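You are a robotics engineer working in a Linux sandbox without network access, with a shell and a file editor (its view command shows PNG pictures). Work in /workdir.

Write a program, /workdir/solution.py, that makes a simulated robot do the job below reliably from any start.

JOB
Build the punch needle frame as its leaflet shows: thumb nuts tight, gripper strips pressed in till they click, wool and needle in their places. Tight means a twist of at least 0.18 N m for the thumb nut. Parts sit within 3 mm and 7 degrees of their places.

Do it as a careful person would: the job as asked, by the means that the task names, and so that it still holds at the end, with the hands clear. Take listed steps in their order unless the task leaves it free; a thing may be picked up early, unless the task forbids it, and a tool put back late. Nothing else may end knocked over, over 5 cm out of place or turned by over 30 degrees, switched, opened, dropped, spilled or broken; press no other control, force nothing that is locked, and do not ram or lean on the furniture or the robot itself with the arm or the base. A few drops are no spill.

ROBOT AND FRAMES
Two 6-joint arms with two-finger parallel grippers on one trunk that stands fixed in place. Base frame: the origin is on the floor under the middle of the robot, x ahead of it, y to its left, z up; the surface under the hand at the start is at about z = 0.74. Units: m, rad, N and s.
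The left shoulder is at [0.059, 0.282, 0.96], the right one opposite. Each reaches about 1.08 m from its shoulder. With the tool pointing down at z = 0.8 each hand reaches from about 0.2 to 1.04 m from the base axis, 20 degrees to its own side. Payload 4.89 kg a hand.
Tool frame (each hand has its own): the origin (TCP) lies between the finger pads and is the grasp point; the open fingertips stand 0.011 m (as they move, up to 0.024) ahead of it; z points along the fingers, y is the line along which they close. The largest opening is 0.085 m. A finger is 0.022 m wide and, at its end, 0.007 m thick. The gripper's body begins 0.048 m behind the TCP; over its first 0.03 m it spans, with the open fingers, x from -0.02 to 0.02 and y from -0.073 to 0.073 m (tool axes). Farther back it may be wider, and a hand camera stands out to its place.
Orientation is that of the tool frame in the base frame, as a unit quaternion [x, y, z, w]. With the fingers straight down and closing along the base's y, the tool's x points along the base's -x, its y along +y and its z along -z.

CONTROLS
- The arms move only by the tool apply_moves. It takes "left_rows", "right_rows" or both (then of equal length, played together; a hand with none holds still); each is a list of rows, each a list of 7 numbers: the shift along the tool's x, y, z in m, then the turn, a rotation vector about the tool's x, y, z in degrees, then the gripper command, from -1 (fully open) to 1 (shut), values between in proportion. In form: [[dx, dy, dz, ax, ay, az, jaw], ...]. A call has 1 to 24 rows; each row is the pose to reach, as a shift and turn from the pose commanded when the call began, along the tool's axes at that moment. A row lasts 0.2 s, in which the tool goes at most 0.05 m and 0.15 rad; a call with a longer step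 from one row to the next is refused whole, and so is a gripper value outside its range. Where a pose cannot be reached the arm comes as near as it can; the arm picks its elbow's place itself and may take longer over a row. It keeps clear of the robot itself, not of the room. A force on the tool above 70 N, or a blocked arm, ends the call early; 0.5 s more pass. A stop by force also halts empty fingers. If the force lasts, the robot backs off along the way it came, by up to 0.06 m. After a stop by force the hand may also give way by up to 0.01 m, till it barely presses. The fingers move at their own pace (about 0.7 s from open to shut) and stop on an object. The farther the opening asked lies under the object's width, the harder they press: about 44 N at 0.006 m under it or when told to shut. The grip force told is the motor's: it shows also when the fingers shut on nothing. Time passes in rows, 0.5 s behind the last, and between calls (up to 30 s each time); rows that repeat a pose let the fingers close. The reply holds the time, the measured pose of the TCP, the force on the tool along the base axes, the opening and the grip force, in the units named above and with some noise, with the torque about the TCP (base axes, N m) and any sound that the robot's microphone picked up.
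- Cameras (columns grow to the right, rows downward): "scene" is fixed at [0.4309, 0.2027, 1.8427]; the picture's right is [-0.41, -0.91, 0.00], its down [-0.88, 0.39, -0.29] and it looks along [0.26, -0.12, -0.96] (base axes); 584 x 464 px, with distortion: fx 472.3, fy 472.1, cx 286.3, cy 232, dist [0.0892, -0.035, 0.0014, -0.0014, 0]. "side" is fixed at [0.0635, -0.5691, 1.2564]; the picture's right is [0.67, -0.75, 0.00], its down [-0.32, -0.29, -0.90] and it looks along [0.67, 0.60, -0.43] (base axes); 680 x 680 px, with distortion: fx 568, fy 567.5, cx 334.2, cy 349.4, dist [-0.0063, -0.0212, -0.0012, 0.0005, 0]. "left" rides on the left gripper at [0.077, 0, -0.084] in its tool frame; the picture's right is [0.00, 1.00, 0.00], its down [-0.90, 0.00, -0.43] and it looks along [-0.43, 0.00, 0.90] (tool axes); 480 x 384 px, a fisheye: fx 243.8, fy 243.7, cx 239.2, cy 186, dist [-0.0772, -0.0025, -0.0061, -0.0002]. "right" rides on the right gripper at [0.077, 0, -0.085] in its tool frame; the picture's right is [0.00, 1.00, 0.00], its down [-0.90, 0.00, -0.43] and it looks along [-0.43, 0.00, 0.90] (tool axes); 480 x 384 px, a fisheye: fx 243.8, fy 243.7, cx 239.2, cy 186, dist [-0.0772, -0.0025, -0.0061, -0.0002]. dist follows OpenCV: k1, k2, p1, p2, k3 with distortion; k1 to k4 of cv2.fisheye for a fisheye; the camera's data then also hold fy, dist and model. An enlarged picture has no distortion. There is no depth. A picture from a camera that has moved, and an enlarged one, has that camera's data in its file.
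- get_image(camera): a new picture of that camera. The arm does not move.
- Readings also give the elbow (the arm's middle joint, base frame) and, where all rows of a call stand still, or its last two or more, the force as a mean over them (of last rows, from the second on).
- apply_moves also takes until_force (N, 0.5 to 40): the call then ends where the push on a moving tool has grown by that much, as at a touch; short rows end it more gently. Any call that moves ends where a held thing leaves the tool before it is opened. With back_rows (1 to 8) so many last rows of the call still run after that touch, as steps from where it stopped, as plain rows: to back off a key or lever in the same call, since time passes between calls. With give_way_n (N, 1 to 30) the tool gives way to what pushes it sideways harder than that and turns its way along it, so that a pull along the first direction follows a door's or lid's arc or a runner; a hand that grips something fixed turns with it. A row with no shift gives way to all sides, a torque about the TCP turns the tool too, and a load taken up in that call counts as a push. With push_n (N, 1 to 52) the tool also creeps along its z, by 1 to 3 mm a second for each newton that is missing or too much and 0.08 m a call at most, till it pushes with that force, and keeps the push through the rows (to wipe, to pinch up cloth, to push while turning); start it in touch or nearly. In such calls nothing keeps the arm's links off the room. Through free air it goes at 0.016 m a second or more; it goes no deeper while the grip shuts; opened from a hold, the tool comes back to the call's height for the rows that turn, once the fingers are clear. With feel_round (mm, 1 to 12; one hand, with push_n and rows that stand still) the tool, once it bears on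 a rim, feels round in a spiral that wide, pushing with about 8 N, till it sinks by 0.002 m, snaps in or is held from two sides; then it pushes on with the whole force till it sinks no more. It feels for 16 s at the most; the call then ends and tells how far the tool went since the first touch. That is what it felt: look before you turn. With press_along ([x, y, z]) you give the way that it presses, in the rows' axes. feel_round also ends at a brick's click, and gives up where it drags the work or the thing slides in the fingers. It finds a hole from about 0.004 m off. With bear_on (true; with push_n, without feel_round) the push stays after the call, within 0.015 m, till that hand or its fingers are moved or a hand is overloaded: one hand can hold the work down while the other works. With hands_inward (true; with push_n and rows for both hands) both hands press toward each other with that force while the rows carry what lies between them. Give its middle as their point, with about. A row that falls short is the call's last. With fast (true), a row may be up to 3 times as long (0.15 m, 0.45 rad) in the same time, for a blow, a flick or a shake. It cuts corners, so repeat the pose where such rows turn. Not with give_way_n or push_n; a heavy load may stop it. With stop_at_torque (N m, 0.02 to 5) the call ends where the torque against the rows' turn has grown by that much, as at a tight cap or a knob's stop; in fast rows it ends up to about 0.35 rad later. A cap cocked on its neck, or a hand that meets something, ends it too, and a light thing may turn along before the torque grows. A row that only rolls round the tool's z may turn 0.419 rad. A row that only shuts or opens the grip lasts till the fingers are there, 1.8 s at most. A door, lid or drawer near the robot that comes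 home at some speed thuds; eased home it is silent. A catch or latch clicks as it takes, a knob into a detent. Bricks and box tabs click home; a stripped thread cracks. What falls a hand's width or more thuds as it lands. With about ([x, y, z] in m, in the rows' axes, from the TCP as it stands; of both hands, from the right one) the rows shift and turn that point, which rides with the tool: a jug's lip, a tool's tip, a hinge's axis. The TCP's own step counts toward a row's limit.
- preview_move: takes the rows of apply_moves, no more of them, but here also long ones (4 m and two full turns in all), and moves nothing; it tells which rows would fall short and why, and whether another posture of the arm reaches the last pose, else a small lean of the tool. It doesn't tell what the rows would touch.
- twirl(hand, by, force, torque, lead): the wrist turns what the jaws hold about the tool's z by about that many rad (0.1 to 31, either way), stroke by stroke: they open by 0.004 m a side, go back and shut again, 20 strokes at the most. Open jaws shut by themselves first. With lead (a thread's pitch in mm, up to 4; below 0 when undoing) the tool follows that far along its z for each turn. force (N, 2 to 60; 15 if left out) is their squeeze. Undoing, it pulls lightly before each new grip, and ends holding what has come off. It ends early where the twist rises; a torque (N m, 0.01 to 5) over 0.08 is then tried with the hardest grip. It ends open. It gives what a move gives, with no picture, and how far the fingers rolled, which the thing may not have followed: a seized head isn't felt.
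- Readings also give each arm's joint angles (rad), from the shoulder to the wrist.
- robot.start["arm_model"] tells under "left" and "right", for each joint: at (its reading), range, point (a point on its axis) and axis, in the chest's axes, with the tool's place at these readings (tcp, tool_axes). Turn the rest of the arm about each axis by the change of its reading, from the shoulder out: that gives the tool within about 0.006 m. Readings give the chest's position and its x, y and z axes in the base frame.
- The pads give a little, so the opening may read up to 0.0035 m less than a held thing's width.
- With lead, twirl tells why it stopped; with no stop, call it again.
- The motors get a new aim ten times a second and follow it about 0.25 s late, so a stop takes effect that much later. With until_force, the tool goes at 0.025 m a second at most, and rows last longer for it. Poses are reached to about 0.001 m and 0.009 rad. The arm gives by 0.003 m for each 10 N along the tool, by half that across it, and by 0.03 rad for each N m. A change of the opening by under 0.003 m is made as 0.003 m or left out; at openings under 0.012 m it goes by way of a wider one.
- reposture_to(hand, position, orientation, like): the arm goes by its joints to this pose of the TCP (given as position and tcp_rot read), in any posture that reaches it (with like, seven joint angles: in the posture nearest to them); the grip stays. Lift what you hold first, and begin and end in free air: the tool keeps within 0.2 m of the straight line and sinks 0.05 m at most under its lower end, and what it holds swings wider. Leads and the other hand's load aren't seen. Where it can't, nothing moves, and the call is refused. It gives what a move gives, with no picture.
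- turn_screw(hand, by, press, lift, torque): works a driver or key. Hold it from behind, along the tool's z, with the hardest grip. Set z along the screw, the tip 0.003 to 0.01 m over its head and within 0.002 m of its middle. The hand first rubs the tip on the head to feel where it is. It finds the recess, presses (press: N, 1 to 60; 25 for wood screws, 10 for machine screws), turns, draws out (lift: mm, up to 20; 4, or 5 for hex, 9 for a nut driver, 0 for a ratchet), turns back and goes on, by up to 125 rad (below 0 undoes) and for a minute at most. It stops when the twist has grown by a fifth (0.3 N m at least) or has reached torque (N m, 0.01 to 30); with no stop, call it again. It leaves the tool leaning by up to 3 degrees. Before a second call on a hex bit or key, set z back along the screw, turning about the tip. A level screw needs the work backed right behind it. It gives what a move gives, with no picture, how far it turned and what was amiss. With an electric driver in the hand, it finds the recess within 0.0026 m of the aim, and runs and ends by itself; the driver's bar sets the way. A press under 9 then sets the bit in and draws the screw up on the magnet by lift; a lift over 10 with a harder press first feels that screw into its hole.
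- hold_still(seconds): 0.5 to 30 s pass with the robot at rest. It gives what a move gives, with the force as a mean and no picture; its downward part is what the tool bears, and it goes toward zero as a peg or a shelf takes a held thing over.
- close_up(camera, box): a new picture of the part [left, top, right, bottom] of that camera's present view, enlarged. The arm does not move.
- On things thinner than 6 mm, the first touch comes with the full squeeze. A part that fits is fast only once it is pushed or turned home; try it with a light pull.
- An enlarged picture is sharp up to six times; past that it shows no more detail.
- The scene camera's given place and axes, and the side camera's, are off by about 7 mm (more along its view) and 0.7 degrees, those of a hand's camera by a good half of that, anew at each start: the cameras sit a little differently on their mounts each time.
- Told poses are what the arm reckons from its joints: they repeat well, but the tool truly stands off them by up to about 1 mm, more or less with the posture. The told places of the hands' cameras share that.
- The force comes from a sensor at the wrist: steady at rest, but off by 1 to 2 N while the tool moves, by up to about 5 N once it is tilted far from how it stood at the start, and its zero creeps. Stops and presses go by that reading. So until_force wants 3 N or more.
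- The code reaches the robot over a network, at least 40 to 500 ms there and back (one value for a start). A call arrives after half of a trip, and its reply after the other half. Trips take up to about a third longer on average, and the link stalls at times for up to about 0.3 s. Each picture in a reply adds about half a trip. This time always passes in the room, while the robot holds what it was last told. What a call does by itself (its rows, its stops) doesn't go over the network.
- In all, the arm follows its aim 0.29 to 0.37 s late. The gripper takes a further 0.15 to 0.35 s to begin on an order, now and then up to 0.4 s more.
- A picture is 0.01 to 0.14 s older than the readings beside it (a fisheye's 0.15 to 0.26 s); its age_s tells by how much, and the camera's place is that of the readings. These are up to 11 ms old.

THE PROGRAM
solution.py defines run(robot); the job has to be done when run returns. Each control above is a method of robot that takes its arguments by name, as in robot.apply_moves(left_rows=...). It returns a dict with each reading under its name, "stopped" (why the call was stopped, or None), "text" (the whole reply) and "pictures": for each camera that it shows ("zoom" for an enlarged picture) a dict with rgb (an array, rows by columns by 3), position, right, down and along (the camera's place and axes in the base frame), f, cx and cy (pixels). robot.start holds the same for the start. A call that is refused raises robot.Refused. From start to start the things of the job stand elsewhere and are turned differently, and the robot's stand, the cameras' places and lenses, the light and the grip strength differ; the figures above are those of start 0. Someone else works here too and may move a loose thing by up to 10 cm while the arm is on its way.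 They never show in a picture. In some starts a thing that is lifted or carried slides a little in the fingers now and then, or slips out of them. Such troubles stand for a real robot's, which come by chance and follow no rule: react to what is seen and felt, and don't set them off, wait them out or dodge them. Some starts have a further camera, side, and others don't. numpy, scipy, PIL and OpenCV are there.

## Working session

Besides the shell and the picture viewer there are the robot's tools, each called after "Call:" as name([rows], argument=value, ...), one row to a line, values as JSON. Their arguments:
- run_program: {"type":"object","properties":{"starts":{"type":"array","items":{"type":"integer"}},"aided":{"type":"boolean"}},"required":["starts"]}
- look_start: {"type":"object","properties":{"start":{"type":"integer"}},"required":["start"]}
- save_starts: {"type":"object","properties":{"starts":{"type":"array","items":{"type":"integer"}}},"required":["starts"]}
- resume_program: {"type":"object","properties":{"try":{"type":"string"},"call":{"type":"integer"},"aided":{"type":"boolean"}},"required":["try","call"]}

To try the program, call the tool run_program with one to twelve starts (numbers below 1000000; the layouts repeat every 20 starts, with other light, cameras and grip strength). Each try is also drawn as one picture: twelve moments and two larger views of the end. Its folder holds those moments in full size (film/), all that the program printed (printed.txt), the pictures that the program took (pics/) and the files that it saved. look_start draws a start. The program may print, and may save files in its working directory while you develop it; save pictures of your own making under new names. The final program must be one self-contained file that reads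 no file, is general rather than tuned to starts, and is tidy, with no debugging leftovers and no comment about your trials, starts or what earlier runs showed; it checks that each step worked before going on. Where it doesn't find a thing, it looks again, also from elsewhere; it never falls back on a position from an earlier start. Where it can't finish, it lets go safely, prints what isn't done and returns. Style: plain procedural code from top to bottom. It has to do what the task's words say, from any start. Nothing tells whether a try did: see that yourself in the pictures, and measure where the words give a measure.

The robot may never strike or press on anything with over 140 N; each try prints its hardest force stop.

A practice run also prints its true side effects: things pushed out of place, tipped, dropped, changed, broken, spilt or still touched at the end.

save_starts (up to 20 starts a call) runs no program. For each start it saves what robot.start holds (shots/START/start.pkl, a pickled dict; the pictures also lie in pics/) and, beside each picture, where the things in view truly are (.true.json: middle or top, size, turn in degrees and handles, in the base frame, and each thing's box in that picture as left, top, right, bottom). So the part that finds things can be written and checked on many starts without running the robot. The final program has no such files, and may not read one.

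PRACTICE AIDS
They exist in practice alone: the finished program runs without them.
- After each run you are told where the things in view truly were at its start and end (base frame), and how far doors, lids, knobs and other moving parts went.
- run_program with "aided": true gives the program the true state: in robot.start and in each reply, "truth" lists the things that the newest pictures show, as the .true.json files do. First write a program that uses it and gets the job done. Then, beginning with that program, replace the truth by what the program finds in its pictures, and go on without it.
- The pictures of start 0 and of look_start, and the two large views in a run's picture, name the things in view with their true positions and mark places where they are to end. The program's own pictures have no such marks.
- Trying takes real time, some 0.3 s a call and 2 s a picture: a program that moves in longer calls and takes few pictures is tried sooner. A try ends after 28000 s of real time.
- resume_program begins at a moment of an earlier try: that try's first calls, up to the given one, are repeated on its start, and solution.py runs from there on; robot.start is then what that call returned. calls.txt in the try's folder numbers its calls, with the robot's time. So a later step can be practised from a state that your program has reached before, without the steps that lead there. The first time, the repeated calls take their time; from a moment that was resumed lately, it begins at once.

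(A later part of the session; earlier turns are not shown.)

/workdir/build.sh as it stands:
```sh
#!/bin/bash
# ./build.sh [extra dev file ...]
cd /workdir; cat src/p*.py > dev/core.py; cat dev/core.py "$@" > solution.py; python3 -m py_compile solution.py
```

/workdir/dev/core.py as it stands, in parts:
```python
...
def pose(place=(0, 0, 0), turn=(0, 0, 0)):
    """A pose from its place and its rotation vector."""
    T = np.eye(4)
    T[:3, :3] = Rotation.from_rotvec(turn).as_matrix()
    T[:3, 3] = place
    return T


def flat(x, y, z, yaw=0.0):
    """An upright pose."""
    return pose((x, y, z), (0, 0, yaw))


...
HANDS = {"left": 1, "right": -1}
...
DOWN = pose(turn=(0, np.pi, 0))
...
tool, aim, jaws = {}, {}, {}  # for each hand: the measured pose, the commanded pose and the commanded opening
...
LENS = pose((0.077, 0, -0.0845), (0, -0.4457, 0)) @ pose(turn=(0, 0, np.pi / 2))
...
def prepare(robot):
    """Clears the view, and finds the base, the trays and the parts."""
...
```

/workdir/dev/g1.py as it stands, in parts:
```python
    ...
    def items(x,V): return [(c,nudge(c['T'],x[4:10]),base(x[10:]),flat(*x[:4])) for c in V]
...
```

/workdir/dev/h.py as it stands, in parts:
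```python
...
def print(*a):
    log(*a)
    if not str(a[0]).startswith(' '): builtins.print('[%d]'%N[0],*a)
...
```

```bash
cd /workdir; sed -n 255,380p src/p2_see.py; cat runs/037_start179/pics/047_zoom.json; cat runs/037_start179/calls.txt; ls runs/037_start179/pics; cat runs/037_start179/printed.txt
```

```text
            at = where(put(T, skin[~hidden(kind["own"], skin, local_eye, 0.0003)]), shifts)
            colour = np.minimum(read(alike, at).sum(1) / np.maximum(read(free, at).sum(1), 1) / 0.7, 1)
            shifts, colour = shifts[colour > 0.5], colour[colour > 0.5]
            if not len(shifts):
                continue
            edges = outline(kind, local_eye)
            edges = edges[::len(edges) // 70 + 1]
            at = where(put(T, edges[:, :3]), shifts)
            ahead = where(put(T, edges[:, :3] + 1e-3 * edges[:, 3:]), shifts[:1])
            direction = np.rint(np.arctan2(at[0][:1] - ahead[0], ahead[1] - at[1][:1]) * 8 / np.pi) % 8
            shown = read(free, at)
            edge = (read(clear, (at[0], at[1] + direction * len(free))) * shown).sum(1)
            scores = colour * edge / np.maximum(shown.sum(1), 0.8 * len(edges))
            found += [(scores[i], k, shifted(T, shifts[i])) for i in np.argsort(-scores)[:40] if scores[i] > 0.25]
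    best, tried, sides = [], [], []
    for score, k, T in sorted(found, key=lambda entry: -entry[0]):
        wanted = len(best) < 10 or sides.count(k) < 2
        if wanted and all(norm((T - S)[:3, 3]) > 4 * step or (T * S)[:3, :3].sum() < 2.7 for S in tried):
            tried.append(T)
            if all(may_be_pushed_aside(t, name) or sunk_in(dict(kind=kind, pose=T), t) < 0.35 for t in named(*HOLDS)):
                best.append((score, T))
                sides.append(k)
    return best


def upset_guesses(picture, name, around, radius):
    """The guesses for an upset thing, also as it would come to rest along the same line of sight."""
    kind, eye = KINDS[name], eye_of(picture)[:3, 3]
    for score, T in guesses(picture, name, around, radius, True):
        if kind["size"] > 0.15 and abs(T[2, 0]) > 0.3:
            upper = kind["balls"][put(T, kind["hull"])[:, 2] > put(T, kind["middle"])[2]]
            if clearance(obstacles(), T, upper, 0.015) < 0.015:
                yield score, T
            continue
        rested, middle = come_to_rest(kind, T), put(T, kind["middle"])
        lift = (put(rested, kind["middle"]) - middle)[2]
        if lift > -0.015:
            yield score, T
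        if abs(lift) > 0.002:
            nearer = (eye - middle) * lift / (eye - middle)[2]
            yield score, come_to_rest(kind, shifted(T, nearer * [1, 1, 0]))
            yield score, shifted(rested, nearer * [1, 1, 0])


# Leeways: how far a pose is likely to be off, as three shifts and three turns.
LEVEL = (0.01, 0.01, 0.001, 0.002, 0.002, 0.1)
UNSURE = (0.01, 0.01, 0.008, 0.015, 0.015, 0.1)
CLOSE = (0.002, 0.002, 0.001, 0.002, 0.002, 0.02)
SWAYING = (0.002, 0.002, 0.0001, 0.001, 0.001, 0.001)
# Stages of a fit (bar, leeway, scatter, tries): flat or anyhow on the table; unmoved, slid or swung in the fingers.
LYING = [(0, (0.004, 0.004, 0.001, 0.002, 0.002, 0.04), (0.004, 0.004, 0.001, 0, 0, 0.04), 6),
         (CLEAR, (0.005, 0.005, 0.005, 0.04, 0.04, 0.05), (0.005, 0.005, 0.005, 0.06, 0.06, 0.06), 16)]
HELD = [(0, (0.001, 0.0005, 0.0003, 0.002, 0.003, 0.004), (0, 0, 0, 0, 0, 0), 1),
        (CLEAR, (0.003, 0.001, 0.001, 0.004, 0.03, 0.01), (0.007, 0, 0.007, 0, 0.15, 0), 36),
        (GOOD, (0.003, 0.001, 0.003, 0.004, 0.1, 0.01), (0.007, 0, 0.007, 0, 0.9, 0), 50)]


def lies_low(kind, T):
    """Whether a thing lies flat on the table or a floor."""
    return np.abs(T[2, :3]).max() > 0.9999 and put(T, kind["hull"])[:, 2].min() < floor_at(T[None, :3, 3])[0] + 0.002


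def spot(views, name, upset=False, leeway=LEVEL):
    """Adds and returns the clearest such thing, not known yet, in the views (picture, point, radius); or None."""
    kind, trials, finds = KINDS[name], [], []
    reach, scatter = np.clip(kind["size"] / 60, 0.002, 0.005), max(0.003, kind["size"] / 30)
    for picture, around, radius in views:
        for rough, T in (upset_guesses if upset else guesses)(picture, name, around, radius):
            trial, raised = dict(name=name, kind=kind, pose=T), upset and not lies_low(kind, T)
            score = refit([picture], trial, UNSURE if raised else leeway, reach)
            if score > (0.3 if raised else GOOD) and has_room(trial):
                trials.append((score + 2 * rough, rough, picture, trial, raised))
    for _, rough, picture, trial, raised in sorted(trials, key=lambda entry: -entry[0])[:5 if upset else 1]:
        spread = (scatter, scatter, 0.005 * raised, 0, 0, 0.01)
        score = settle([picture], trial, UNSURE if raised else leeway, spread, 30, enough=0.9)
        if score > GOOD and has_room(trial):
            finds.append((score + rough - 0.03 * raised, trial["pose"]))
    return add(name, max(finds, key=lambda pair: pair[0])[1]) if finds else None


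def relocate(picture, fixture):
    """Finds a fixture again that may have been moved; it keeps its pose unless it clearly was."""
    before, trials = fixture["pose"], []
    for _, T in [(1, before)] + guesses(picture, fixture["name"], before[:3, 3], 0.13):
        T = flat(*T[:2, 3], before[2, 3], turn_of(T)[2])
        fixture["pose"] = min((T, T @ flat(0, 0, 0, np.pi)), key=lambda T: apart(T, before)[1])
        trials.append((refit([picture], fixture, LEVEL, 0.005) + 0.03 * (not trials), fixture["pose"]))
    fixture["pose"] = max(trials, key=lambda pair: pair[0])[1]
    score = settle([picture], fixture, LEVEL, (0.01, 0.01, 0, 0, 0, 0.01), 30, enough=0.9)
    off, askew = apart(fixture["pose"], before)
    move(fixture, fixture["pose"] if score > GOOD and (off > 0.003 or askew > 0.015) else before)


def viewpoint(hand, point, distance, like):
    """A tool pose, as like the given one as reach and room allow, whose camera looks at the point."""
    poses, costs = [], []
    for lean, yaw in itertools.product(LEANS, np.arange(-5, 7) * np.pi / 6):
        T = pose(turn=lean) @ flat(0, 0, 0, yaw) @ pose(turn=turn_of(like))
        poses.append(shifted(T, point - put(T, LENS[:3, 3] + distance * SIGHT)))
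        costs.append(norm(lean) + 0.3 * abs(yaw))
    spare, _, _, joints = posture(hand, np.array(poses))
    packed, balls = obstacles(), hand_balls(hand)
    usable = (spare > 0.01) & (arm_clearance(packed, joints) > 0.02)
    for k in np.argsort(costs):
        if usable[k] and poses[k][2, 2] < -0.5 and clearance(packed, poses[k], balls, 0.02) >= 0.02:
            return poses[k]
    raise Setback(f"the {hand} hand cannot look there")


def look(hand, point, distance, radius, like=DOWN):
    """Goes to look at what lies within radius of a point."""
    travel(hand, viewpoint(hand, point, distance, like))
    return snap(hand, point + radius * np.array([[1, 0, 0], [-1, 0, 0], [0, 1, 0], [0, -1, 0]]), 0)


def calibrate(hand, base):
    """Finds how the camera truly sits on the hand, and the wood's colour, from views of the base."""
    pictures, sightings = [], []
    views = (0, 0, 0, 0.4), (1.4, 0.3, 0.04, 0.3), (0, -0.3, 0, 0.27), (-1.4, 0, -0.04, 0.3)
    for yaw, lean, aside, distance in views:
        point = put(base["pose"], (aside, 0, 0))
        like = flat(0, 0, 0, yaw) @ DOWN @ pose(turn=(0, lean, 0))
        picture = look(hand, point, distance, 0.2, like)
        before = base["pose"]
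        forget(base)
        seen = spot([(picture, before[:3, 3], 0.025)], "base", leeway=UNSURE)
{"position": [0.6571, 0.5236, 1.1792], "right": [0.0016, 1.0, -0.0007], "down": [0.9036, -0.0011, 0.4285], "along": [0.4285, -0.0013, -0.9036], "f": 269.9, "cx": 242.0, "cy": 376.1, "age_s": 0.233}1 2.4 s apply_moves
2 4.3 s apply_moves
3 7.5 s apply_moves
4 9.6 s apply_moves
5 13.4 s apply_moves
6 13.6 s close_up
7 20.9 s apply_moves
8 21.0 s close_up
9 25.3 s apply_moves
10 25.4 s close_up
11 30.0 s apply_moves
12 30.1 s close_up
13 36.3 s apply_moves
14 36.4 s close_up
15 41.6 s apply_moves
16 46.5 s apply_moves
17 46.6 s close_up
18 52.6 s apply_moves
19 52.7 s close_up
20 56.7 s apply_moves
21 56.8 s close_up
22 62.9 s apply_moves
23 63.1 s close_up
24 69.5 s apply_moves
25 73.6 s apply_moves
26 73.8 s close_up
27 78.4 s apply_moves
28 82.1 s apply_moves
29 82.2 s close_up
30 86.8 s apply_moves
31 86.9 s close_up
32 92.9 s apply_moves
33 96.5 s apply_moves
34 96.7 s close_up
000_left.json
000_left.png
000_right.json
000_right.png
000_scene.json
000_scene.png
000_side.json
000_side.png
008_zoom.json
008_zoom.png
011_zoom.json
011_zoom.png
013_zoom.json
013_zoom.png
016_zoom.json
016_zoom.png
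019_zoom.json
019_zoom.png
023_zoom.json
023_zoom.png
027_zoom.json
027_zoom.png
029_zoom.json
029_zoom.png
032_zoom.json
032_zoom.png
036_zoom.json
036_zoom.png
040_zoom.json
040_zoom.png
043_zoom.json
043_zoom.png
047_zoom.json
047_zoom.png
```

View /workdir/runs/037_start179/pics/047_zoom.png

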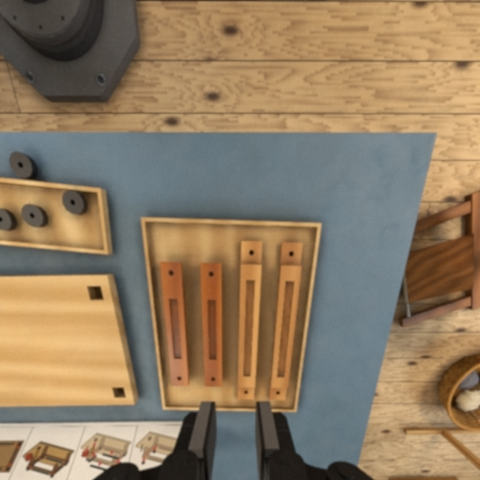

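```bash
cd /workdir; cat src/p0_shapes.py
```

```text
"""Builds the punch needle frame of the leaflet with two arms, guided by the hand cameras.

Poses are 4 x 4 matrices in the robot's base frame. Every thing is a set of simple blocks, which
serve both to find it in a picture and to keep the hands clear of it.
"""
import itertools
from contextlib import suppress
from functools import lru_cache

import cv2
import numpy as np
from numpy.linalg import inv, norm
from scipy.optimize import least_squares, linprog
from scipy.spatial.transform import Rotation


class Setback(Exception):
    """A step did not come out as planned."""


class NotFound(Setback):
    """A search of the whole table was in vain."""


# ---------------------------------------------------------------- geometry

def pose(place=(0, 0, 0), turn=(0, 0, 0)):
    """A pose from its place and its rotation vector."""
    T = np.eye(4)
    T[:3, :3] = Rotation.from_rotvec(turn).as_matrix()
    T[:3, 3] = place
    return T


def flat(x, y, z, yaw=0.0):
    """An upright pose."""
    return pose((x, y, z), (0, 0, yaw))


def put(T, points):
    """Points of the frame T, in the frame around it."""
    return np.asarray(points, float) @ T[:3, :3].T + T[:3, 3]


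def turn_of(T):
    return Rotation.from_matrix(T[..., :3, :3]).as_rotvec()


def shifted(T, shift):
    T = T.copy()
    T[..., :3, 3] += shift
    return T


def turned(T, turn, about):
    """The pose after a turn (base axes) about a point."""
    return pose(about, turn) @ shifted(T, -np.asarray(about))


def unit(v):
    return v / np.maximum(norm(v, axis=-1, keepdims=True), 1e-12)


def grid(*axes):
    """All combinations of the values, one in each row."""
    return np.stack(np.meshgrid(*axes, indexing="ij"), -1).reshape(-1, len(axes))


def box(length, width, bottom, top, x=0, y=0):
    """A block, from sizes in mm: its middle, its half sizes in m, and 0 for square."""
    return np.array([x, y, (bottom + top) / 2, length / 2, width / 2, (top - bottom) / 2, 0]) / 1000


def rod(across, bottom, top, x=0, y=0, tapering_to=None):
    """An upright round block: as a box, with the lower and upper radius, and 1 for round."""
    return box(across, tapering_to or across, bottom, top, x, y) + [0, 0, 0, 0, 0, 0, 1]


def lathe(*profile):
    """The round blocks of a turned part, from pairs of diameter and height in mm."""
    return [rod(d0, z0, z1, tapering_to=d1) for (d0, z0), (d1, z1) in zip(profile, profile[1:]) if z1 > z0]


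def pack(bodies):
    """The blocks of (blocks, pose) pairs as arrays of middles, axes, half sizes and roundness."""
    blocks = np.vstack([b for b, _ in bodies])
    half, is_round = blocks[:, 3:6].copy(), blocks[:, 6] > 0
    half[is_round, :2] = half[is_round, :2].mean(1, keepdims=True)
    return (np.vstack([put(T, b[:, :3]) for b, T in bodies]),
            np.vstack([np.tile(T[:3, :3], (len(b), 1, 1)) for b, T in bodies]), half, is_round)


def largest(triples):
    return np.maximum(np.maximum(triples[..., 0], triples[..., 1]), triples[..., 2])


def distances(packed, points):
    """How far each point lies outside each block; negative inside."""
    middle, axes, half, is_round = packed
    local = np.abs((points - middle[:, None]) @ axes)
    local[is_round, :, 0] = norm(local[is_round, :, :2], axis=-1)
    local[is_round, :, 1] = 0
    over = local - half[:, None]
    return np.sqrt(np.maximum(over, 0) ** 2 @ np.ones(3)) + np.minimum(largest(over), 0)


def near(packed, point, radius):
    """The blocks within radius of a point."""
    keep = distances(packed, np.reshape(point, (1, 3)))[:, 0] < radius
    return tuple(a[keep] for a in packed)


def hidden(packed, points, eye, skin):
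    """Which points the blocks, thinned by skin, hide from the eye."""
    middle, axes, half, is_round = packed
    half = np.maximum(half[:, None] - skin, 1e-5)
    start, ray = (points - middle[:, None]) @ axes, (eye - points) @ axes + 1e-12
    a, b = (-half - start) / ray, (half - start) / ray
    enter, leave = np.minimum(a, b), np.maximum(a, b)
    s, r = start[is_round, :, :2], ray[is_round, :, :2]
    square = (r * r).sum(-1)
    mid = -(s * r).sum(-1) / square
    chord = np.sqrt(np.maximum(mid ** 2 - ((s * s).sum(-1) - half[is_round, :, 0] ** 2) / square, 0))
    enter[is_round, :, :2], leave[is_round, :, :2] = (mid - chord)[..., None], (mid + chord)[..., None]
    return (np.minimum(-largest(-leave), 1) > np.maximum(largest(enter), 0)).any(0)


def shell(block, spacing, inset=0.0):
    """Points on the faces of a block, moved inward by inset."""
    half = np.maximum(block[3:6] - inset, 1e-6)
    counts = np.ceil(2 * half / spacing - 0.01).astype(int) + 1
    points = grid(*[np.linspace(-1, 1, n) for n in counts])
    points = points[np.abs(points).max(1) == 1]
    if block[6]:
        rim = np.abs(points[:, :2]).max(1, keepdims=True)
        radius = np.interp(points[:, 2:], [-1, 1], half[:2])
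        return block[:3] + np.c_[unit(points[:, :2]) * rim * radius, points[:, 2] * half[2]]
    return block[:3] + points * half


def stroke(a, b, spacing):
    """Points along a straight edge, each with the edge's direction."""
    count = max(2, round(norm(b - a) / spacing))
    along = (np.arange(count)[:, None] + 0.5) / count
    return np.c_[a + along * (b - a), np.tile(unit(b - a), (count, 1))]


def block_edges(block, spacing):
    """Points, directions and outward directions along the edges of a block."""
    middle, half, found = block[:3], block[3:6], []
    if block[6]:
        for side, radius in zip((-1, 1), half[:2]):
            angles = np.linspace(0, 2 * np.pi, max(16, int(6.3 * radius / spacing)), endpoint=False)
            out = np.c_[np.cos(angles), np.sin(angles), 0 * angles]
            up = np.array([0, 0, side])
            found.append(np.c_[middle + radius * out + up * half[2], np.cross(up, out), out, 0 * out + up])
        return np.vstack(found)
    for axis, sign_v, sign_w in itertools.product(range(3), (-1, 1), (-1, 1)):
        u, v, w = np.roll(np.eye(3), -axis, 0) * [[1], [sign_v], [sign_w]]
        line = stroke(middle + (v + w - u) * half, middle + (v + w + u) * half, spacing)
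        found.append(np.c_[line, np.tile(np.r_[v, w], (len(line), 1))])
    return np.vstack(found)


def resting(hull, T):
    """The pose T, shifted so that the hull's lowest point is on the floor and its middle over the origin."""
    low, high = put(T, hull).min(0), put(T, hull).max(0)
    return shifted(T, np.r_[-(low + high)[:2] / 2, -low[2]])


WOOD = ((0.03, -0.02, -0.25), (0.1, 0.14, 0.7))


def model(solids, holes=(), tint=WOOD, folds=2, tumbles=(), rims=None):
    """A kind of thing. tint: its log red/green, blue/green and green against the base's wood,
    and their spreads. folds: in how many turns about its z it is the same. tumbles: how it may lie
    when upset. rims: the only edges of a smoothly turned part, as diameters and heights."""
    solids = np.array(solids)
    own = pack([(solids, np.eye(4))])
    hull = np.vstack([shell(b, 0.012) for b in solids])
    size = np.ptp(hull, axis=0).max()
    spacing = np.clip(size / 80, 0.0012, 0.003)
    edges = np.vstack([block_edges(b, spacing) for b in solids])
    for a, b in ((1, -1), (-1, 1)):
        beside = edges[:, :3] + 3e-4 * (a * edges[:, 6:9] + b * edges[:, 9:])
        edges = edges[distances(own, beside).min(0) > 0]
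    if rims:
        edges = np.vstack([np.split(block_edges(rod(across, z, z), spacing), 2)[0] for across, z in rims])
    skin = np.vstack([shell(b, np.clip(size / 30, 0.003, 0.01 if size > 0.28 else 0.005)) for b in solids])
    skin = skin[norm(skin[:, None] - edges[:, :3], axis=-1).min(1) > 0.002]
    skin = skin[(distances(own, skin) < 1e-4).sum(0) <= 1]
    for hole in holes:
        rim = block_edges(hole, spacing / 2)
        edges = np.vstack([edges, rim[np.abs(rim[:, 2] - hole[2]) > hole[5] - 1e-6]])
        skin = skin[distances(pack([(hole[None], np.eye(4))]), skin)[0] > 0.001]
    rests = [resting(hull, pose(turn=turn)) for turn in ((0, 0, 0), *tumbles)]
    return dict(solids=solids, own=own, hull=hull, balls=np.c_[hull, 0 * hull[:, 0]], size=size, spacing=spacing,
                edges=edges[:, :6], skin=skin, core=np.vstack([shell(b, size / 12, 0.0015) for b in solids]),
                tint=np.array(tint), folds=folds, rests=rests, middle=(hull.min(0) + hull.max(0)) / 2)


def tray(length, width, height):
    walls = [box(5, width, 0, height, x=s * (length - 5) / 2) for s in (-1, 1)]
    walls += [box(length - 10, 5, 0, height, y=s * (width - 5) / 2) for s in (-1, 1)]
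    return model([box(length - 10, width - 10, 0, 6), *walls])


# ---------------------------------------------------------------- the kit

TABLE = 0.74
UP = np.array([0, 0, 1.0])
TOPPLED = ((0, np.pi / 2, 0),)
ROLLED = ((np.pi / 2, 0, 0), (np.pi, 0, 0))
CORNERS = [(x, y) for y in (85, -85) for x in (-147, 83)]
SPINDLE_HOLE, NEEDLE_HOLDER = (135, 60), (135, -60)
SOCKETS = [("leg", flat(x, -0.085, 0.01)) for x in (-0.108, -0.036, 0.036, 0.108)]
SOCKETS += [("spindle", flat(0.1, 0.015, 0.009)), ("needle", flat(0.1, -0.03, 0.01))]
LOOSE_PARTS = {"wool": 1, "nut": 4, "long strip": 2, "short strip": 2, "long rail": 2, "short rail": 2}
FIXTURES = ("base", "wide tray", "narrow tray")
TEAL = ((-0.6, 0.3, -0.5), (0.2, 0.14, 0.7))
KINDS = {
    "base": model([box(340, 220, -24, 0), rod(28, 0, 22, *NEEDLE_HOLDER)],
                  [box(20.7, 20.7, -18, 0, x, y) for x, y in CORNERS]
                  + [rod(10.5, -19, 0, *SPINDLE_HOLE), rod(10.5, 0, 22, *NEEDLE_HOLDER)],
                  tint=((0, 0, -0.1), (0.22, 0.25, 0.9)), folds=1),
    "wide tray": tray(310, 250, 15.5),
    "narrow tray": tray(342, 80.5, 14),
    "rack": model([box(260, 36, 6, 28, 0, -85), box(28, 28, 6, 28, 100, 15), box(28, 28, 6, 46, 100, -30)]),
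    "leg": model([box(20, 20, 0, 18), box(26, 26, 18, 92), rod(6, 92, 126)],
                 tint=((0.12, -0.11, -0.3), (0.09, 0.13, 0.6)), folds=4, tumbles=TOPPLED),
    "spindle": model([rod(10, 0, 85)], tint=((0.03, 0.14, -0.95), (0.13, 0.22, 0.55)), folds=12, tumbles=TOPPLED),
    "long rail": model([box(260, 30, 0, 10), box(200, 30, 10, 20)],
                       [box(157, 13, 14, 20), rod(7.5, 0, 10, -115), rod(7.5, 0, 10, 115)],
                       tint=((0.13, -0.1, -0.42), (0.09, 0.12, 0.6)), tumbles=ROLLED),
    "short rail": model([box(140, 30, 0, 10), box(200, 30, 10, 20)],
                        [box(96, 13, 14, 20), rod(7.5, 10, 20, -85), rod(7.5, 10, 20, 85)],
                        tint=((0.31, -0.22, -0.75), (0.11, 0.22, 0.6)), tumbles=ROLLED),
    "nut": model([rod(18, 0, 4), rod(27.6, 4, 16)], [rod(6.5, 0, 16)],
                 tint=((-0.12, 0.28, -1.15), (0.14, 0.2, 0.6)), folds=12, tumbles=ROLLED),
    "stud": model(lathe((6, 112.5), (6, 125), (4, 126)), tint=((0, 0, 0), (9, 9, 9)), rims=((6, 125), (4, 126))),
    "long strip": model([box(155, 12, 0, 14)], tint=TEAL, tumbles=ROLLED[:1]),
    "short strip": model([box(95, 12, 0, 14)], tint=TEAL, tumbles=ROLLED[:1]),
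    "wool": model(lathe((46, 0), (54, 4), (54, 37), (44, 42)), [rod(13.7, 0, 42)],
                  tint=((0.57, -0.28, -0.65), (0.18, 0.28, 0.6)), folds=12, tumbles=TOPPLED),
    "needle": model(lathe((1.5, 0), (3.3, 6), (3.3, 22), (5, 22), (9.3, 26), (9.3, 35.5), (13.7, 35.5), (20.2, 41),
                          (18.7, 53), (21, 75), (17.9, 102), (20.3, 112.5), (13.6, 118.7)),
                    tint=((0.03, -0.9, -0.05), (0.13, 0.42, 0.6)), folds=12, tumbles=TOPPLED, rims=[(13.6, 118.7)]),
}

# ---------------------------------------------------------------- what is known of the room

things, lost = [], []  # the things whose poses are known; parts that have gone astray
furniture = {"table": (box(4000, 4000, -100, 0)[None], flat(0, 0, TABLE))}  # and the leaflet, once it is found


def add(name, T):
    """A new thing. hand and grip tell who holds it and how, origin where it was taken from; seat is
    its pose on the base once it is mounted, ideal the pose that it is meant to have there.
    A stray is an unclear find of a search, and may be a mistake as long as it has not been held."""
    things.append(dict(name=name, kind=KINDS[name], pose=T, hand=None, grip=None, seat=None, ideal=None,
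                       origin=T, trouble=0, stray=False))
    return things[-1]


def forget(thing):
    things[:] = [t for t in things if t is not thing]


def lose(thing):
    """Notes that a part is no longer where it was thought to be."""
    forget(thing)
    lost.append(thing)


def named(*names):
    return [t for t in things if t["name"] in names]


def riders(thing):
    """What is mounted on a thing."""
    return [t for t in things if t["seat"] is not None] if thing["name"] == "base" else []


def move(thing, T):
    """Gives a thing a new pose, with what is mounted on it."""
    thing["pose"] = T
    for rider in riders(thing):
        rider["pose"] = T @ rider["seat"]


def held_by(hand):
    return next((t for t in things if t["hand"] == hand), None)


def middle_of(thing):
    return put(thing["pose"], thing["kind"]["middle"])


def length_of(thing):
    """The level direction in which a thing lies; for one that stands, straight ahead."""
    length = thing["pose"][:3, 2 if thing["kind"]["folds"] > 2 else 0]
    return unit(length * [1, 1, 0] * np.copysign(1, length[0])) if abs(length[2]) < 0.7 else np.array([1.0, 0, 0])


def at_rest(left_out=None):
    """The things that are not held, as blocks with their poses."""
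    return [(t["kind"]["solids"], t["pose"]) for t in things if not t["hand"] and t is not left_out]


def obstacles(left_out=None, more=()):
    return pack([*furniture.values(), *at_rest(left_out), *more])


def is_over(fixture, points):
    """Which points lie over the floor of a tray, or over the base."""
    slab = fixture["kind"]["solids"][0]
    return (np.abs(put(inv(fixture["pose"]), points)[..., :2]) < slab[3:5]).all(-1)


def floor_at(points):
    """The height of the table, tray floor or base under each point."""
    heights = np.full(len(points), TABLE)
    for fixture in named(*FIXTURES):
        heights[is_over(fixture, np.c_[points[:, :2], heights])] = TABLE + 2 * fixture["kind"]["solids"][0, 5]
    return heights


def top_at(points, reach):
    """The height of the highest thing within reach of each point, studs and other thin parts aside."""
    middle, axes, half, is_round = pack(at_rest())
    tops = (middle[:, 2] + (np.abs(axes[:, 2]) * half).sum(1)) * (half[:, 0] > 0.006)
    is_near = distances((middle * [1, 1, 0], axes, half, is_round), points * [1, 1, 0]) < reach
    return (tops[:, None] * is_near).max(0)


def come_to_rest(kind, T):
    """The pose of a thing that is laid, as at T, on whatever there is at about that height or below."""
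    points, middle = put(T, np.vstack([kind["hull"], kind["edges"][::2, :3]])), put(T, kind["middle"])
    packed, ground = near(pack(at_rest()), middle, kind["size"]), floor_at(points)
    for height in np.arange(TABLE + 0.007, points[:, 2].min() + 0.045, 0.002) if len(packed[0]) else ():
        ground[distances(packed, np.c_[points[:, :2], 0 * ground + height]).min(0) < 0] = height + 0.001
    arms = np.c_[0 * ground + 1, (points - middle)[:, :2]]
    lift, dx, dy = linprog([1, 0, 0], -arms, points[:, 2] - ground, bounds=[(-1, 1), (-0.5, 0.5), (-0.5, 0.5)]).x
    return shifted(turned(T, (dy, -dx, 0), middle), lift * UP)


def sunk_in(thing, other):
    """How much of a thing would lie inside another."""
    points = put(inv(other["pose"]) @ thing["pose"], thing["kind"]["core"])
    return (distances(other["kind"]["own"], points).min(0) < 0).mean()


def may_be_pushed_aside(other, name):
    """Whether a known thing is a loose part that cannot be mistaken for one of that name, by its colour."""
    unlike = norm((other["kind"]["tint"] - KINDS[name]["tint"])[0, :2]) > 0.4
    return unlike and other["name"] in LOOSE_PARTS and other["seat"] is None


def has_room(thing):
    """Whether a thing can be where it seems to be, beside the things that are known."""
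    in_socket = thing["pose"][2, 2] > 0.9 and thing["name"] in dict(SOCKETS)
    others = [t for t in things if t is not thing and not (in_socket and t["name"] == "rack")]
    return (distances(pack(furniture.values()), middle_of(thing)[None]).min() > -0.003
            and all(max(sunk_in(thing, t), sunk_in(t, thing)) < 0.2 for t in others
                    if not may_be_pushed_aside(t, thing["name"])))
```

```bash
cd /workdir; cat > dev/t64.py <<'EOF'
import sys,glob,json,time,resource,pickle,faulthandler
faulthandler.enable()
sys.path.insert(0,'/workdir/dev')
from core import *
import core
from PIL import Image
run_=sys.argv[1]
files=sorted(glob.glob('/workdir/runs/%s/pics/*_zoom.png'%run_))
def load(f):
    j=json.load(open(f[:-4]+'.json')); j={k:(np.array(v) if isinstance(v,list) else v) for k,v in j.items()}
    j['rgb']=np.array(Image.open(f).convert('RGB')); return j
class R:
    class Refused(Exception): pass
    def __init__(s):
        s.T={'left':flat(0.5359,0.2841,1.0614)@DOWN,'right':flat(0.5182,-0.2135,1.0928)@DOWN}; s.o={'left':.085,'right':.085}; s.k=0
        s.start=s.rd(); s.start['pictures']={c:load('/workdir/runs/%s/pics/000_%s.png'%(run_,c)) for c in('left','right','scene')}
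    def rd(s):
        r={'stopped':None,'text':''}
        for h in HANDS:
            r[h+'_position']=s.T[h][:3,3].copy(); r[h+'_tcp_rot']=Rotation.from_matrix(s.T[h][:3,:3]).as_quat(); r[h+'_opening']=s.o[h]
            r[h+'_contact_force']=np.zeros(3); r[h+'_grip_force']=0; r[h+'_wrist_torque']=np.zeros(3)
        return r
    def apply_moves(s,**k):
        for h in HANDS:
            if h+'_rows' in k:
                r=k[h+'_rows'][-1]; s.T[h]=aim[h]@pose(r[:3],np.radians(r[3:6])); s.o[h]=(1-r[6])/2*.085
        return s.rd()
    def close_up(s,camera,box):
        if s.k>=len(files): print('out of pictures'); raise SystemExit
        p=load(files[s.k]); s.k+=1
        print(files[s.k-1][-12:],camera,'off %.1f'%(1e3*norm(p['position']-(s.T[camera]@LENS)[:3,3])) if camera!='scene' else '','t %.0f'%(time.time()-t0),'MB',resource.getrusage(0).ru_maxrss//1024,flush=True)
        return dict(s.rd(),pictures={'zoom':p})
_spot=core.spot
def sp(v,name,**k):
    r=_spot(v,name,**k); print('  spot',name,r is not None,'t %.0f'%(time.time()-t0),'MB',resource.getrusage(0).ru_maxrss//1024,flush=True); return r
core.spot=sp
t0=time.time()
core.prepare(R())
EOF
./build.sh >/dev/null; md5sum solution.py; cd dev; timeout 550 python3 t64.py 037_start179
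```

```text
10c99259ca7c8d5c1e0c1ebba3239f15  solution.py
008_zoom.png left off 0.8 t 0 MB 245
  spot base True t 3 MB 245
011_zoom.png left off 0.5 t 3 MB 245
  spot base True t 3 MB 245
013_zoom.png left off 0.8 t 3 MB 245
  spot base True t 3 MB 245
016_zoom.png left off 0.6 t 3 MB 245
  spot base True t 5 MB 245
019_zoom.png left off 0.8 t 5 MB 245
  spot base True t 5 MB 245
023_zoom.png right off 0.7 t 5 MB 245
  spot base True t 6 MB 245
027_zoom.png right off 0.5 t 6 MB 245
  spot base True t 7 MB 245
029_zoom.png right off 0.4 t 7 MB 245
  spot base True t 8 MB 245
032_zoom.png right off 0.6 t 8 MB 245
  spot base True t 8 MB 245
036_zoom.png left off 0.6 t 8 MB 245
040_zoom.png right off 0.7 t 9 MB 245
  spot wide tray True t 9 MB 245
043_zoom.png right off 0.6 t 9 MB 245
  spot narrow tray True t 10 MB 245
047_zoom.png left off 0.9 t 10 MB 245
  spot wide tray True t 11 MB 245
  spot wool True t 13 MB 245
  spot nut True t 14 MB 245
  spot nut True t 15 MB 245
  spot nut True t 16 MB 245
  spot nut True t 17 MB 245
  spot long strip True t 20 MB 360
  spot long strip True t 24 MB 401
  spot short strip True t 30 MB 647
  spot short strip True t 36 MB 655
  spot long rail True t 38 MB 655
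  spot long rail True t 42 MB 655
  spot short rail True t 43 MB 655
  spot short rail True t 45 MB 655
out of pictures
```

```bash
cd /workdir; cat src/p3_plan.py
```

```text
# ---------------------------------------------------------------- planning

# Where a part may be held: the point (mm), the axis across which the fingers close (3 is from corner to corner),
# the width there, and how far the fingertips may reach past the point.
RAIL_HOLDS = [((x, 0, 10), 1, 30, (7, 3, -1)) for x in (0, -35, 35, -65, 65)]
RAIL_HOLDS += [((x, 0, 10), 2, 20, (10, 4)) for x in (0, -35, 35)]
STRIP_HOLDS = [((x, 0, z), axis, width, (4, 2, -1.5))
               for x in (0, -16, 16, -32, 32, -58, 58) for z, axis, width in ((7, 1, 12), (8, 2, 16))]
HOLDS = {
    "leg": [((0, 0, z), 1, 26, (14, 8, 2)) for z in (80, 55, 32)] + [((0, 0, z), 3, 36, (9, 3)) for z in (80, 55)],
    "spindle": [((0, 0, z), 1, 10, (12, 2, -2)) for z in (70, 45, 14)],
    "needle": [((0, 0, 100), 1, 20, (18,)), ((0, 0, 72), 1, 21, (8, 2)), ((0, 0, 42), 1, 20.5, (8, 2))],
    "wool": [((0, 0, 23), 1, 54, (12, 6))],
    "nut": [((0, 0, 10), axis, 27, (7, 4, 1)) for axis in (1, 0)],
    "long rail": RAIL_HOLDS, "short rail": RAIL_HOLDS, "long strip": STRIP_HOLDS, "short strip": STRIP_HOLDS,
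}
# How deep each part goes onto or into its place.
DEPTHS = {"leg": 0.018, "spindle": 0.019, "needle": 0.036, "wool": 0.066, "nut": 0.008,
          "long rail": 0.034, "short rail": 0.024, "long strip": 0.005, "short strip": 0.005}
SETTING_DOWN, MID_TABLE = 0.02, (0.55, 0.03)
# How far above its place a part stands before it is turned or pressed home.
PROUD = {"nut": 0.006, "long strip": 0.0014, "short strip": 0.0014}


def hover(depth):
    """The height over a place from which a part is aimed at it."""
    return max(depth + 0.02, 0.038)


@lru_cache
def grasps_of(name):
    """The tool poses in a part's frame that hold it, with their widths and what speaks against each."""
    kind, found = KINDS[name], []
    pad = grid(np.linspace(-0.01, 0.01, 6), [0], np.linspace(-0.029, -0.001, 15))
    for (point, axis, width, bites), tilt, flip in itertools.product(HOLDS[name], np.arange(24), (0, np.pi)):
        point, width = np.array(point) / 1000, width / 1000
        across = ((0, 0, np.pi / 2), (0, 0, 0), (np.pi / 2, 0, 0), (0, 0, np.pi / 4))[axis]
        at = pose(point, across) @ DOWN @ pose(turn=(0, tilt * np.pi / 12, 0))
        for bite in bites:
            tips = at @ flat(0, 0, bite / 1000, flip)
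            grasp = tips @ pose((0, 0, -fingertip(width)))
            cover = (distances(kind["own"], put(tips, pad)).min(0) < 0).mean()
            if cover > 0.06 and clearance(kind["own"], grasp, gripper_balls(width + 0.006), 0.002) >= 0.002:
                lever = norm(np.cross(point - kind["middle"], UP))
                low = abs(point[2] - HOLDS[name][0][0][2] / 1000)
                found.append((grasp, width, 0.6 * (1 - min(cover / 0.35, 1)) + 6 * lever + 2 * low + (axis == 3)))
    return [np.array(column) for column in zip(*found)]


def twins(thing, T):
    """The poses in which the thing is the same as at T."""
    folds = thing["kind"]["folds"]
    return [T @ flat(0, 0, 0, 2 * np.pi * k / folds) for k in range(folds)]


def rate_grasps(hand, thing, T, lift, grasps=None):
    """For each grasp, with the thing at T or a twin of it: the least cost (inf if the hand cannot
    come there and rise by lift), with that twin and the opening to come and go with.
    Grasps that are given are taken already, and need less room to spare."""
    poses, widths, _ = grasps or grasps_of(thing["name"])
    needed = 0.0002 if grasps else 0.001
    costs, choices = np.full(len(poses), np.inf), [None] * len(poses)
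    room = obstacles(thing)
    around = near(room, T[:3, 3], 0.3)
    with_it = near(obstacles(thing, [(thing["kind"]["solids"], T)]), T[:3, 3], 0.3)
    for twin in twins(thing, T):
        tools = twin @ poses
        spare, roll, _, joints = posture(hand, tools)
        spare = np.minimum(spare, posture(hand, shifted(tools, lift * UP))[0])
        lean = np.arccos(np.clip(-tools[:, 2, 2], -1, 1))
        ease = lean + 0.04 * roll ** 2 + 25 * np.maximum(0.012 - spare, 0)
        for k in np.flatnonzero((spare > needed) & (lean < 1.1) & (ease < costs)):
            if arm_clearance(room, joints[k:k + 1])[0] < 0.01:
                continue
            shut = clearance(around, tools[k], gripper_balls(widths[k]), 0.003)
            for slack in (0.006, 0.003, 0.0017) if shut > needed else ():
                balls, gap = gripper_balls(widths[k] + 2 * slack), shut
                for height in (0, 0.015, 0.04, 0.07):
                    if gap > needed:
                        gap = clearance(with_it, shifted(tools[k], min(height, lift) * UP), balls, gap)
                cost = ease[k] + 300 * (0.003 - gap) + 40 * (0.006 - slack) + 0.6 * (slack < 0.003)
                if gap > needed and cost < costs[k]:
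                    costs[k], choices[k] = cost, (twin, widths[k] + 2 * slack)
                if gap >= shut:
                    break
    return costs, choices


def meeting(giver, thing, first, second):
    """A pose for a part in the air at which both hands can hold it with those grasps, or None."""
    between = unit(second[:3, 2] - first[:3, 2]) * HANDS[giver]
    onto_y = pose(turn=unit(np.cross(between, [0, 1, 1e-6])) * np.arccos(np.clip(between[1], -1, 1)))
    centre, packed = named("base")[0]["pose"][:3, 3], obstacles(thing)
    options = []
    for height, yaw, spin in itertools.product((0.9, 0.96, 1.02), (0, -0.4, 0.4), np.arange(18) * np.pi / 9):
        T = flat(0, 0, 0, yaw) @ pose(turn=(0, spin, 0)) @ onto_y
        T = shifted(T, [centre[0] - 0.16, 0.05, height] - put(T, (first + second)[:3, 3] / 2))
        options.append((abs(yaw) + 10 * height + (T @ first)[2, 2] + (T @ second)[2, 2], T))
    for _, T in sorted(options, key=lambda pair: pair[0]):
        if clearance(packed, T, thing["kind"]["balls"], 0.03) < 0.03:
            continue
        for hand, grasp in ((giver, first), (OTHER[giver], second)):
            tools = np.array([T @ grasp, T @ grasp @ pose((0, 0, -0.07))])
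            spare, _, _, joints = posture(hand, tools)
            if (spare.min() < 0.01 or tools[0, 2, 2] > 0.05 or arm_clearance(packed, joints).min() < 0.02
                    or clearance(packed, tools[0], gripper_balls(0.04), 0.02) < 0.02):
                break
        else:
            return T
    return None


@lru_cache(maxsize=None)
def can_share(name, first, second):
    """Whether a second hand can come in, hold on and let the first one go; the grasps are given by number."""
    poses, widths, _ = grasps_of(name)
    if poses[first, :3, 2] @ poses[second, :3, 2] > 0.26:
        return False
    blocks = pack([(gripper(widths[first] + extra), poses[first]) for extra in (0, 0.012)])
    return all(clearance(blocks, poses[second] @ pose((0, 0, -back)), gripper_balls(widths[second] + extra), 0.003)
               >= 0.003 for back, extra in ((0, 0), (0, 0.012), (0.02, 0.012), (0.04, 0.012)))


def station(thing, T, depth):
    """A pose at which a thing may be taken or put down, with each hand's rating of the grasps there."""
    return dict({hand: rate_grasps(hand, thing, T, hover(depth) + 0.005) for hand in HANDS}, pose=T, depth=depth)


def route(thing, start, end, passes=0):
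    """The cheapest way to take a thing from one station to another, passing it so often from hand to hand; or None."""
    name, (poses, widths, flaws), options = thing["name"], grasps_of(thing["name"]), []
    in_line = 1.5 * np.abs(poses[:, :3, 2] @ poses[:, :3, 2].T) if passes else None
    for hand in HANDS:
        picks, puts = start[hand][0], end[OTHER[hand] if passes == 1 else hand][0] + flaws
        if passes:
            totals = (picks + flaws)[:, None] + puts + passes + in_line * (passes == 1)
            options += [(totals[i, j], hand, [i, j]) for i, j in zip(*np.nonzero(totals < np.inf))]
        else:
            options += [(picks[i] + puts[i], hand, [i]) for i in np.flatnonzero(picks + puts < np.inf)]
    options = sorted(options)[:4000]
    if passes == 2:
        options = sorted((cost + flaws[k] + in_line[i, k] + in_line[k, j], hand, [i, k, j])
                         for cost, hand, (i, j) in options[:100] for k in range(len(poses)))
    shared = (option for option in options if all(can_share(name, *pair) for pair in zip(option[2], option[2][1:])))
    for cost, hand, chain in itertools.islice(shared, 150):
        if all(meeting(giver, thing, poses[a], poses[b]) is not None
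               for giver, a, b in zip((hand, OTHER[hand]), chain, chain[1:])):
            twin, opening = start[hand][1][chain[0]]
            return dict(cost=cost, hand=hand, twin=twin, opening=opening, goal=end["pose"], depth=end["depth"],
                        holds=[(poses[k], widths[k]) for k in chain])
    return None


def cost_of(way):
    return way["cost"] if way else np.inf


def steady_rests(thing):
    """The ways in which a thing can be left on a floor: a slender one only lying."""
    return thing["kind"]["rests"][1 if thing["name"] in dict(SOCKETS) else 0:]


def resting_places(thing, rest=None):
    """Poses, with their depths, where a thing can be put down for a while; mid-table ones first."""
    kind, base, packed = thing["kind"], named("base")[0], obstacles(thing)
    if thing["name"] == "leg" and rest is None:
        for x, y in CORNERS:
            T = base["pose"] @ flat(x / 1000, y / 1000, -0.018)
            if not any(norm((leg["pose"] - T)[:2, 3]) < 0.02 for leg in named("leg")):
                yield T, DEPTHS["leg"]
    rest = steady_rests(thing)[0] if rest is None else rest
    places = []
    framed = any("rail" in t["name"] for t in riders(base))
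    for holder in named(*FIXTURES[framed:]):
        slab = holder["kind"]["solids"][0]
        for x, y, yaw in grid(*[np.arange(-3, 4) * half / 3.5 for half in slab[3:5]], (0, np.pi / 2)):
            T = holder["pose"] @ flat(x, y, slab[2] + slab[5], yaw) @ rest
            if (np.abs(put(inv(holder["pose"]) @ T, kind["hull"])[:, :2]) < slab[3:5] - 0.014).all():
                places.append(T)
    balls, given = kind["balls"], []
    for T in sorted(places, key=lambda T: norm(T[:2, 3] - MID_TABLE)):
        if (all(np.dot(apart(T, other), (1, 0.1)) > 0.04 for other in given)
                and clearance(packed, shifted(T, 0.02 * UP), balls, 0.018) >= 0.018
                and all(clearance(pack([(t["kind"]["solids"], t["pose"])]), T, balls, 0.018) >= 0.018
                        for t in things if t is not thing and t["name"] not in FIXTURES)):
            given.append(T)
            yield T, SETTING_DOWN


def detour(thing, start, end):
    """The first carry of the cheapest chain of them, over resting places where a thing lies on any side; or None."""
    rests = [flat(0, 0, 0, yaw) @ rest for rest in steady_rests(thing) for yaw in (0, np.pi)]
    stops = [station(thing, *place) for rest in rests for place in itertools.islice(resting_places(thing, rest), 4)]
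    between = np.array([[cost_of(route(thing, a, b)) + 0.6 for b in stops] for a in stops])
    for passes in (0, 1) * bool(stops):
        onward = np.array([cost_of(route(thing, stop, end, passes)) for stop in stops])
        onward = np.minimum(onward, (between + onward).min(1))
        ways = [(route(thing, start, stop), cost) for stop, cost in zip(stops, onward) if cost < np.inf]
        if any(way for way, _ in ways):
            return min(ways, key=lambda pair: cost_of(pair[0]) + pair[1])[0]
    return None


def plan(thing, goal):
    """The next carry that gets a thing to the goal: straight there, by way of a resting place that both hands
    reach, or from hand to hand; failing these, by a longer way. None if there is none."""
    start, end = station(thing, thing["pose"], 0.025), station(thing, goal, DEPTHS[thing["name"]])
    if all(start[hand][0].min() == np.inf for hand in HANDS):
        return None
    ways = [route(thing, start, end)]
    for passes in (0, 1):
        if passes and not any(ways):
            ways.append(route(thing, start, end, passes))
        for place in itertools.islice(resting_places(thing), 4):
            if min(map(cost_of, ways)) < (np.inf if passes else 1.6):
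                break
            stop = station(thing, *place)
            then = route(thing, stop, end)
            first = then and route(thing, start, stop, passes)
            if first:
                ways.append(dict(first, cost=first["cost"] + then["cost"] + 0.6))
    return min(ways, key=cost_of) or detour(thing, start, end) or route(thing, start, end, 2)


def finger_on(thing, shift=(0, 0, 0), alongs=(0, -0.3, 0.3), asides=(0, -0.003, 0.003, -0.006, 0.006)):
    """The hand and the tool pose with which shut fingertips bear on a thing's top, and can move by shift; or None.
    They may be off its middle by those shares of its length, and aside."""
    hull, packed, balls = put(thing["pose"], thing["kind"]["hull"]), obstacles(thing), gripper_balls(0)
    length, corners, options = length_of(thing), np.vstack([shell(block, 0.05) for block in gripper(0)[:2]]), []
    for along, aside, lean, yaw in itertools.product(alongs, asides, LEANS, COMPASS):
        point = middle_of(thing) + along * thing["kind"]["size"] * length
        point[2] = hull[norm((hull - point)[:, :2], axis=1) < 0.015, 2].max(initial=TABLE)
        T = pose(turn=lean) @ flat(0, 0, 0, yaw + np.arcsin(length[1])) @ DOWN
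        tips = put(T, corners)
        T = shifted(T, point + aside * np.cross(UP, length) - tips[tips[:, 2] < tips[:, 2].min() + 1e-4].mean(0))
        cost = norm(lean) * (1 + 500 * abs(aside)) + abs(along) + 20 * abs(aside)
        options += [(cost + np.dot(apart(aim[hand], T), (0.3, 0.03)), hand, T) for hand in HANDS]
    for _, hand, T in sorted(options, key=lambda option: option[0]):
        sliding = [T, *slide(T, shifted(T, shift), 0.012)]
        way = np.array([shifted(S, height * UP) for S in sliding for height in (0, 0.04)])
        spare, roll, _, joints = posture(hand, way)
        if (spare.min() > 0.005 and np.abs(roll).max() < 2.4 and arm_clearance(packed, joints).min() > 0.01
                and all(clearance(packed, S, balls, 0.002) >= 0.002 for S in way)):
            return hand, T
    return None


def slides(thing):
    """Ways to slide a thing, each as its first shift and its whole shift: straight ones, the short ones first,
    then those that lead along a side of the base and round the corner."""
    axes = np.array([length_of(thing), np.cross(UP, length_of(thing))])
    sizes = (np.array([0, 20, 40, 60, 90, 120]), np.array([0, 3, 6, 10, 15, 22, 40, 70]))
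    for shift in sorted(grid(*[np.unique([-size, size]) / 1000 for size in sizes]) @ axes, key=norm)[1:]:
        yield shift, shift
    sides = named("base")[0]["pose"][:3, :2].T
    for far, aside in grid((0.1, -0.1, 0.15, -0.15, 0.2, -0.2), (0.014, -0.014, 0.02, -0.02, 0.03, -0.03)):
        for along, across in (sides, sides[::-1]):
            yield far * along, far * along + aside * across


def plan_slide(thing):
    """For a thing that the fingers cannot get around well: the hand, its pose on the thing, and the shift
    that slides it toward where they can. None if there is no such way."""
    start, packed = thing["pose"], near(obstacles(thing), middle_of(thing), 0.4)

    def gaps(T):
        return distances(packed, put(shifted(T, 0.003 * UP), thing["kind"]["hull"])).min(1)

    def grip_cost(T):
        return min(rate_grasps(hand, thing, T, 0.05)[0].min() for hand in HANDS)

    front = min(put(t["pose"], t["kind"]["hull"])[:, 0].min() for t in named(*FIXTURES))
    ways, least_gaps, present_cost = [], np.minimum(gaps(start), 0) - 0.0005, grip_cost(start)
    for first, whole in slides(thing):
        corner, end, middle = shifted(start, first), shifted(start, whole), middle_of(thing) + whole
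        if (middle[0] < front or np.ptp(floor_at(np.array([middle, middle - whole])))
                or any((gaps(T) < least_gaps).any() for T in slide(start, corner, 0.005) + slide(corner, end, 0.005))):
            continue
        cost = grip_cost(end)
        finger = cost < present_cost - 0.2 and finger_on(thing, first)
        if finger:
            ways.append((cost + 3 * norm(whole), (*finger, first)))
        if len(ways) > 7:
            break
    return min(ways, key=lambda way: way[0])[1] if ways else None


def plan_room(thing, holder):
    """As plan_slide, for easing a tray away, once, from a thing that is wedged beside it."""
    local, half = put(inv(holder["pose"]), middle_of(thing))[:2], holder["kind"]["hull"].max(0)[:2]
    side = np.argmax(np.abs(local) - half)
    shift = -0.03 * np.sign(local[side]) * holder["pose"][:3, side]
    others = [furniture["leaflet"]] + [(t["kind"]["solids"], t["pose"]) for t in named(*FIXTURES) if t is not holder]
    free = distances(pack(others), put(shifted(holder["pose"], shift), holder["kind"]["hull"])).min() > 0.002
    finger = free and not holder["trouble"] and 0 < abs(local[side]) - half[side] < 0.03 and finger_on(holder, shift)
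    return (*finger, shift) if finger else None
```

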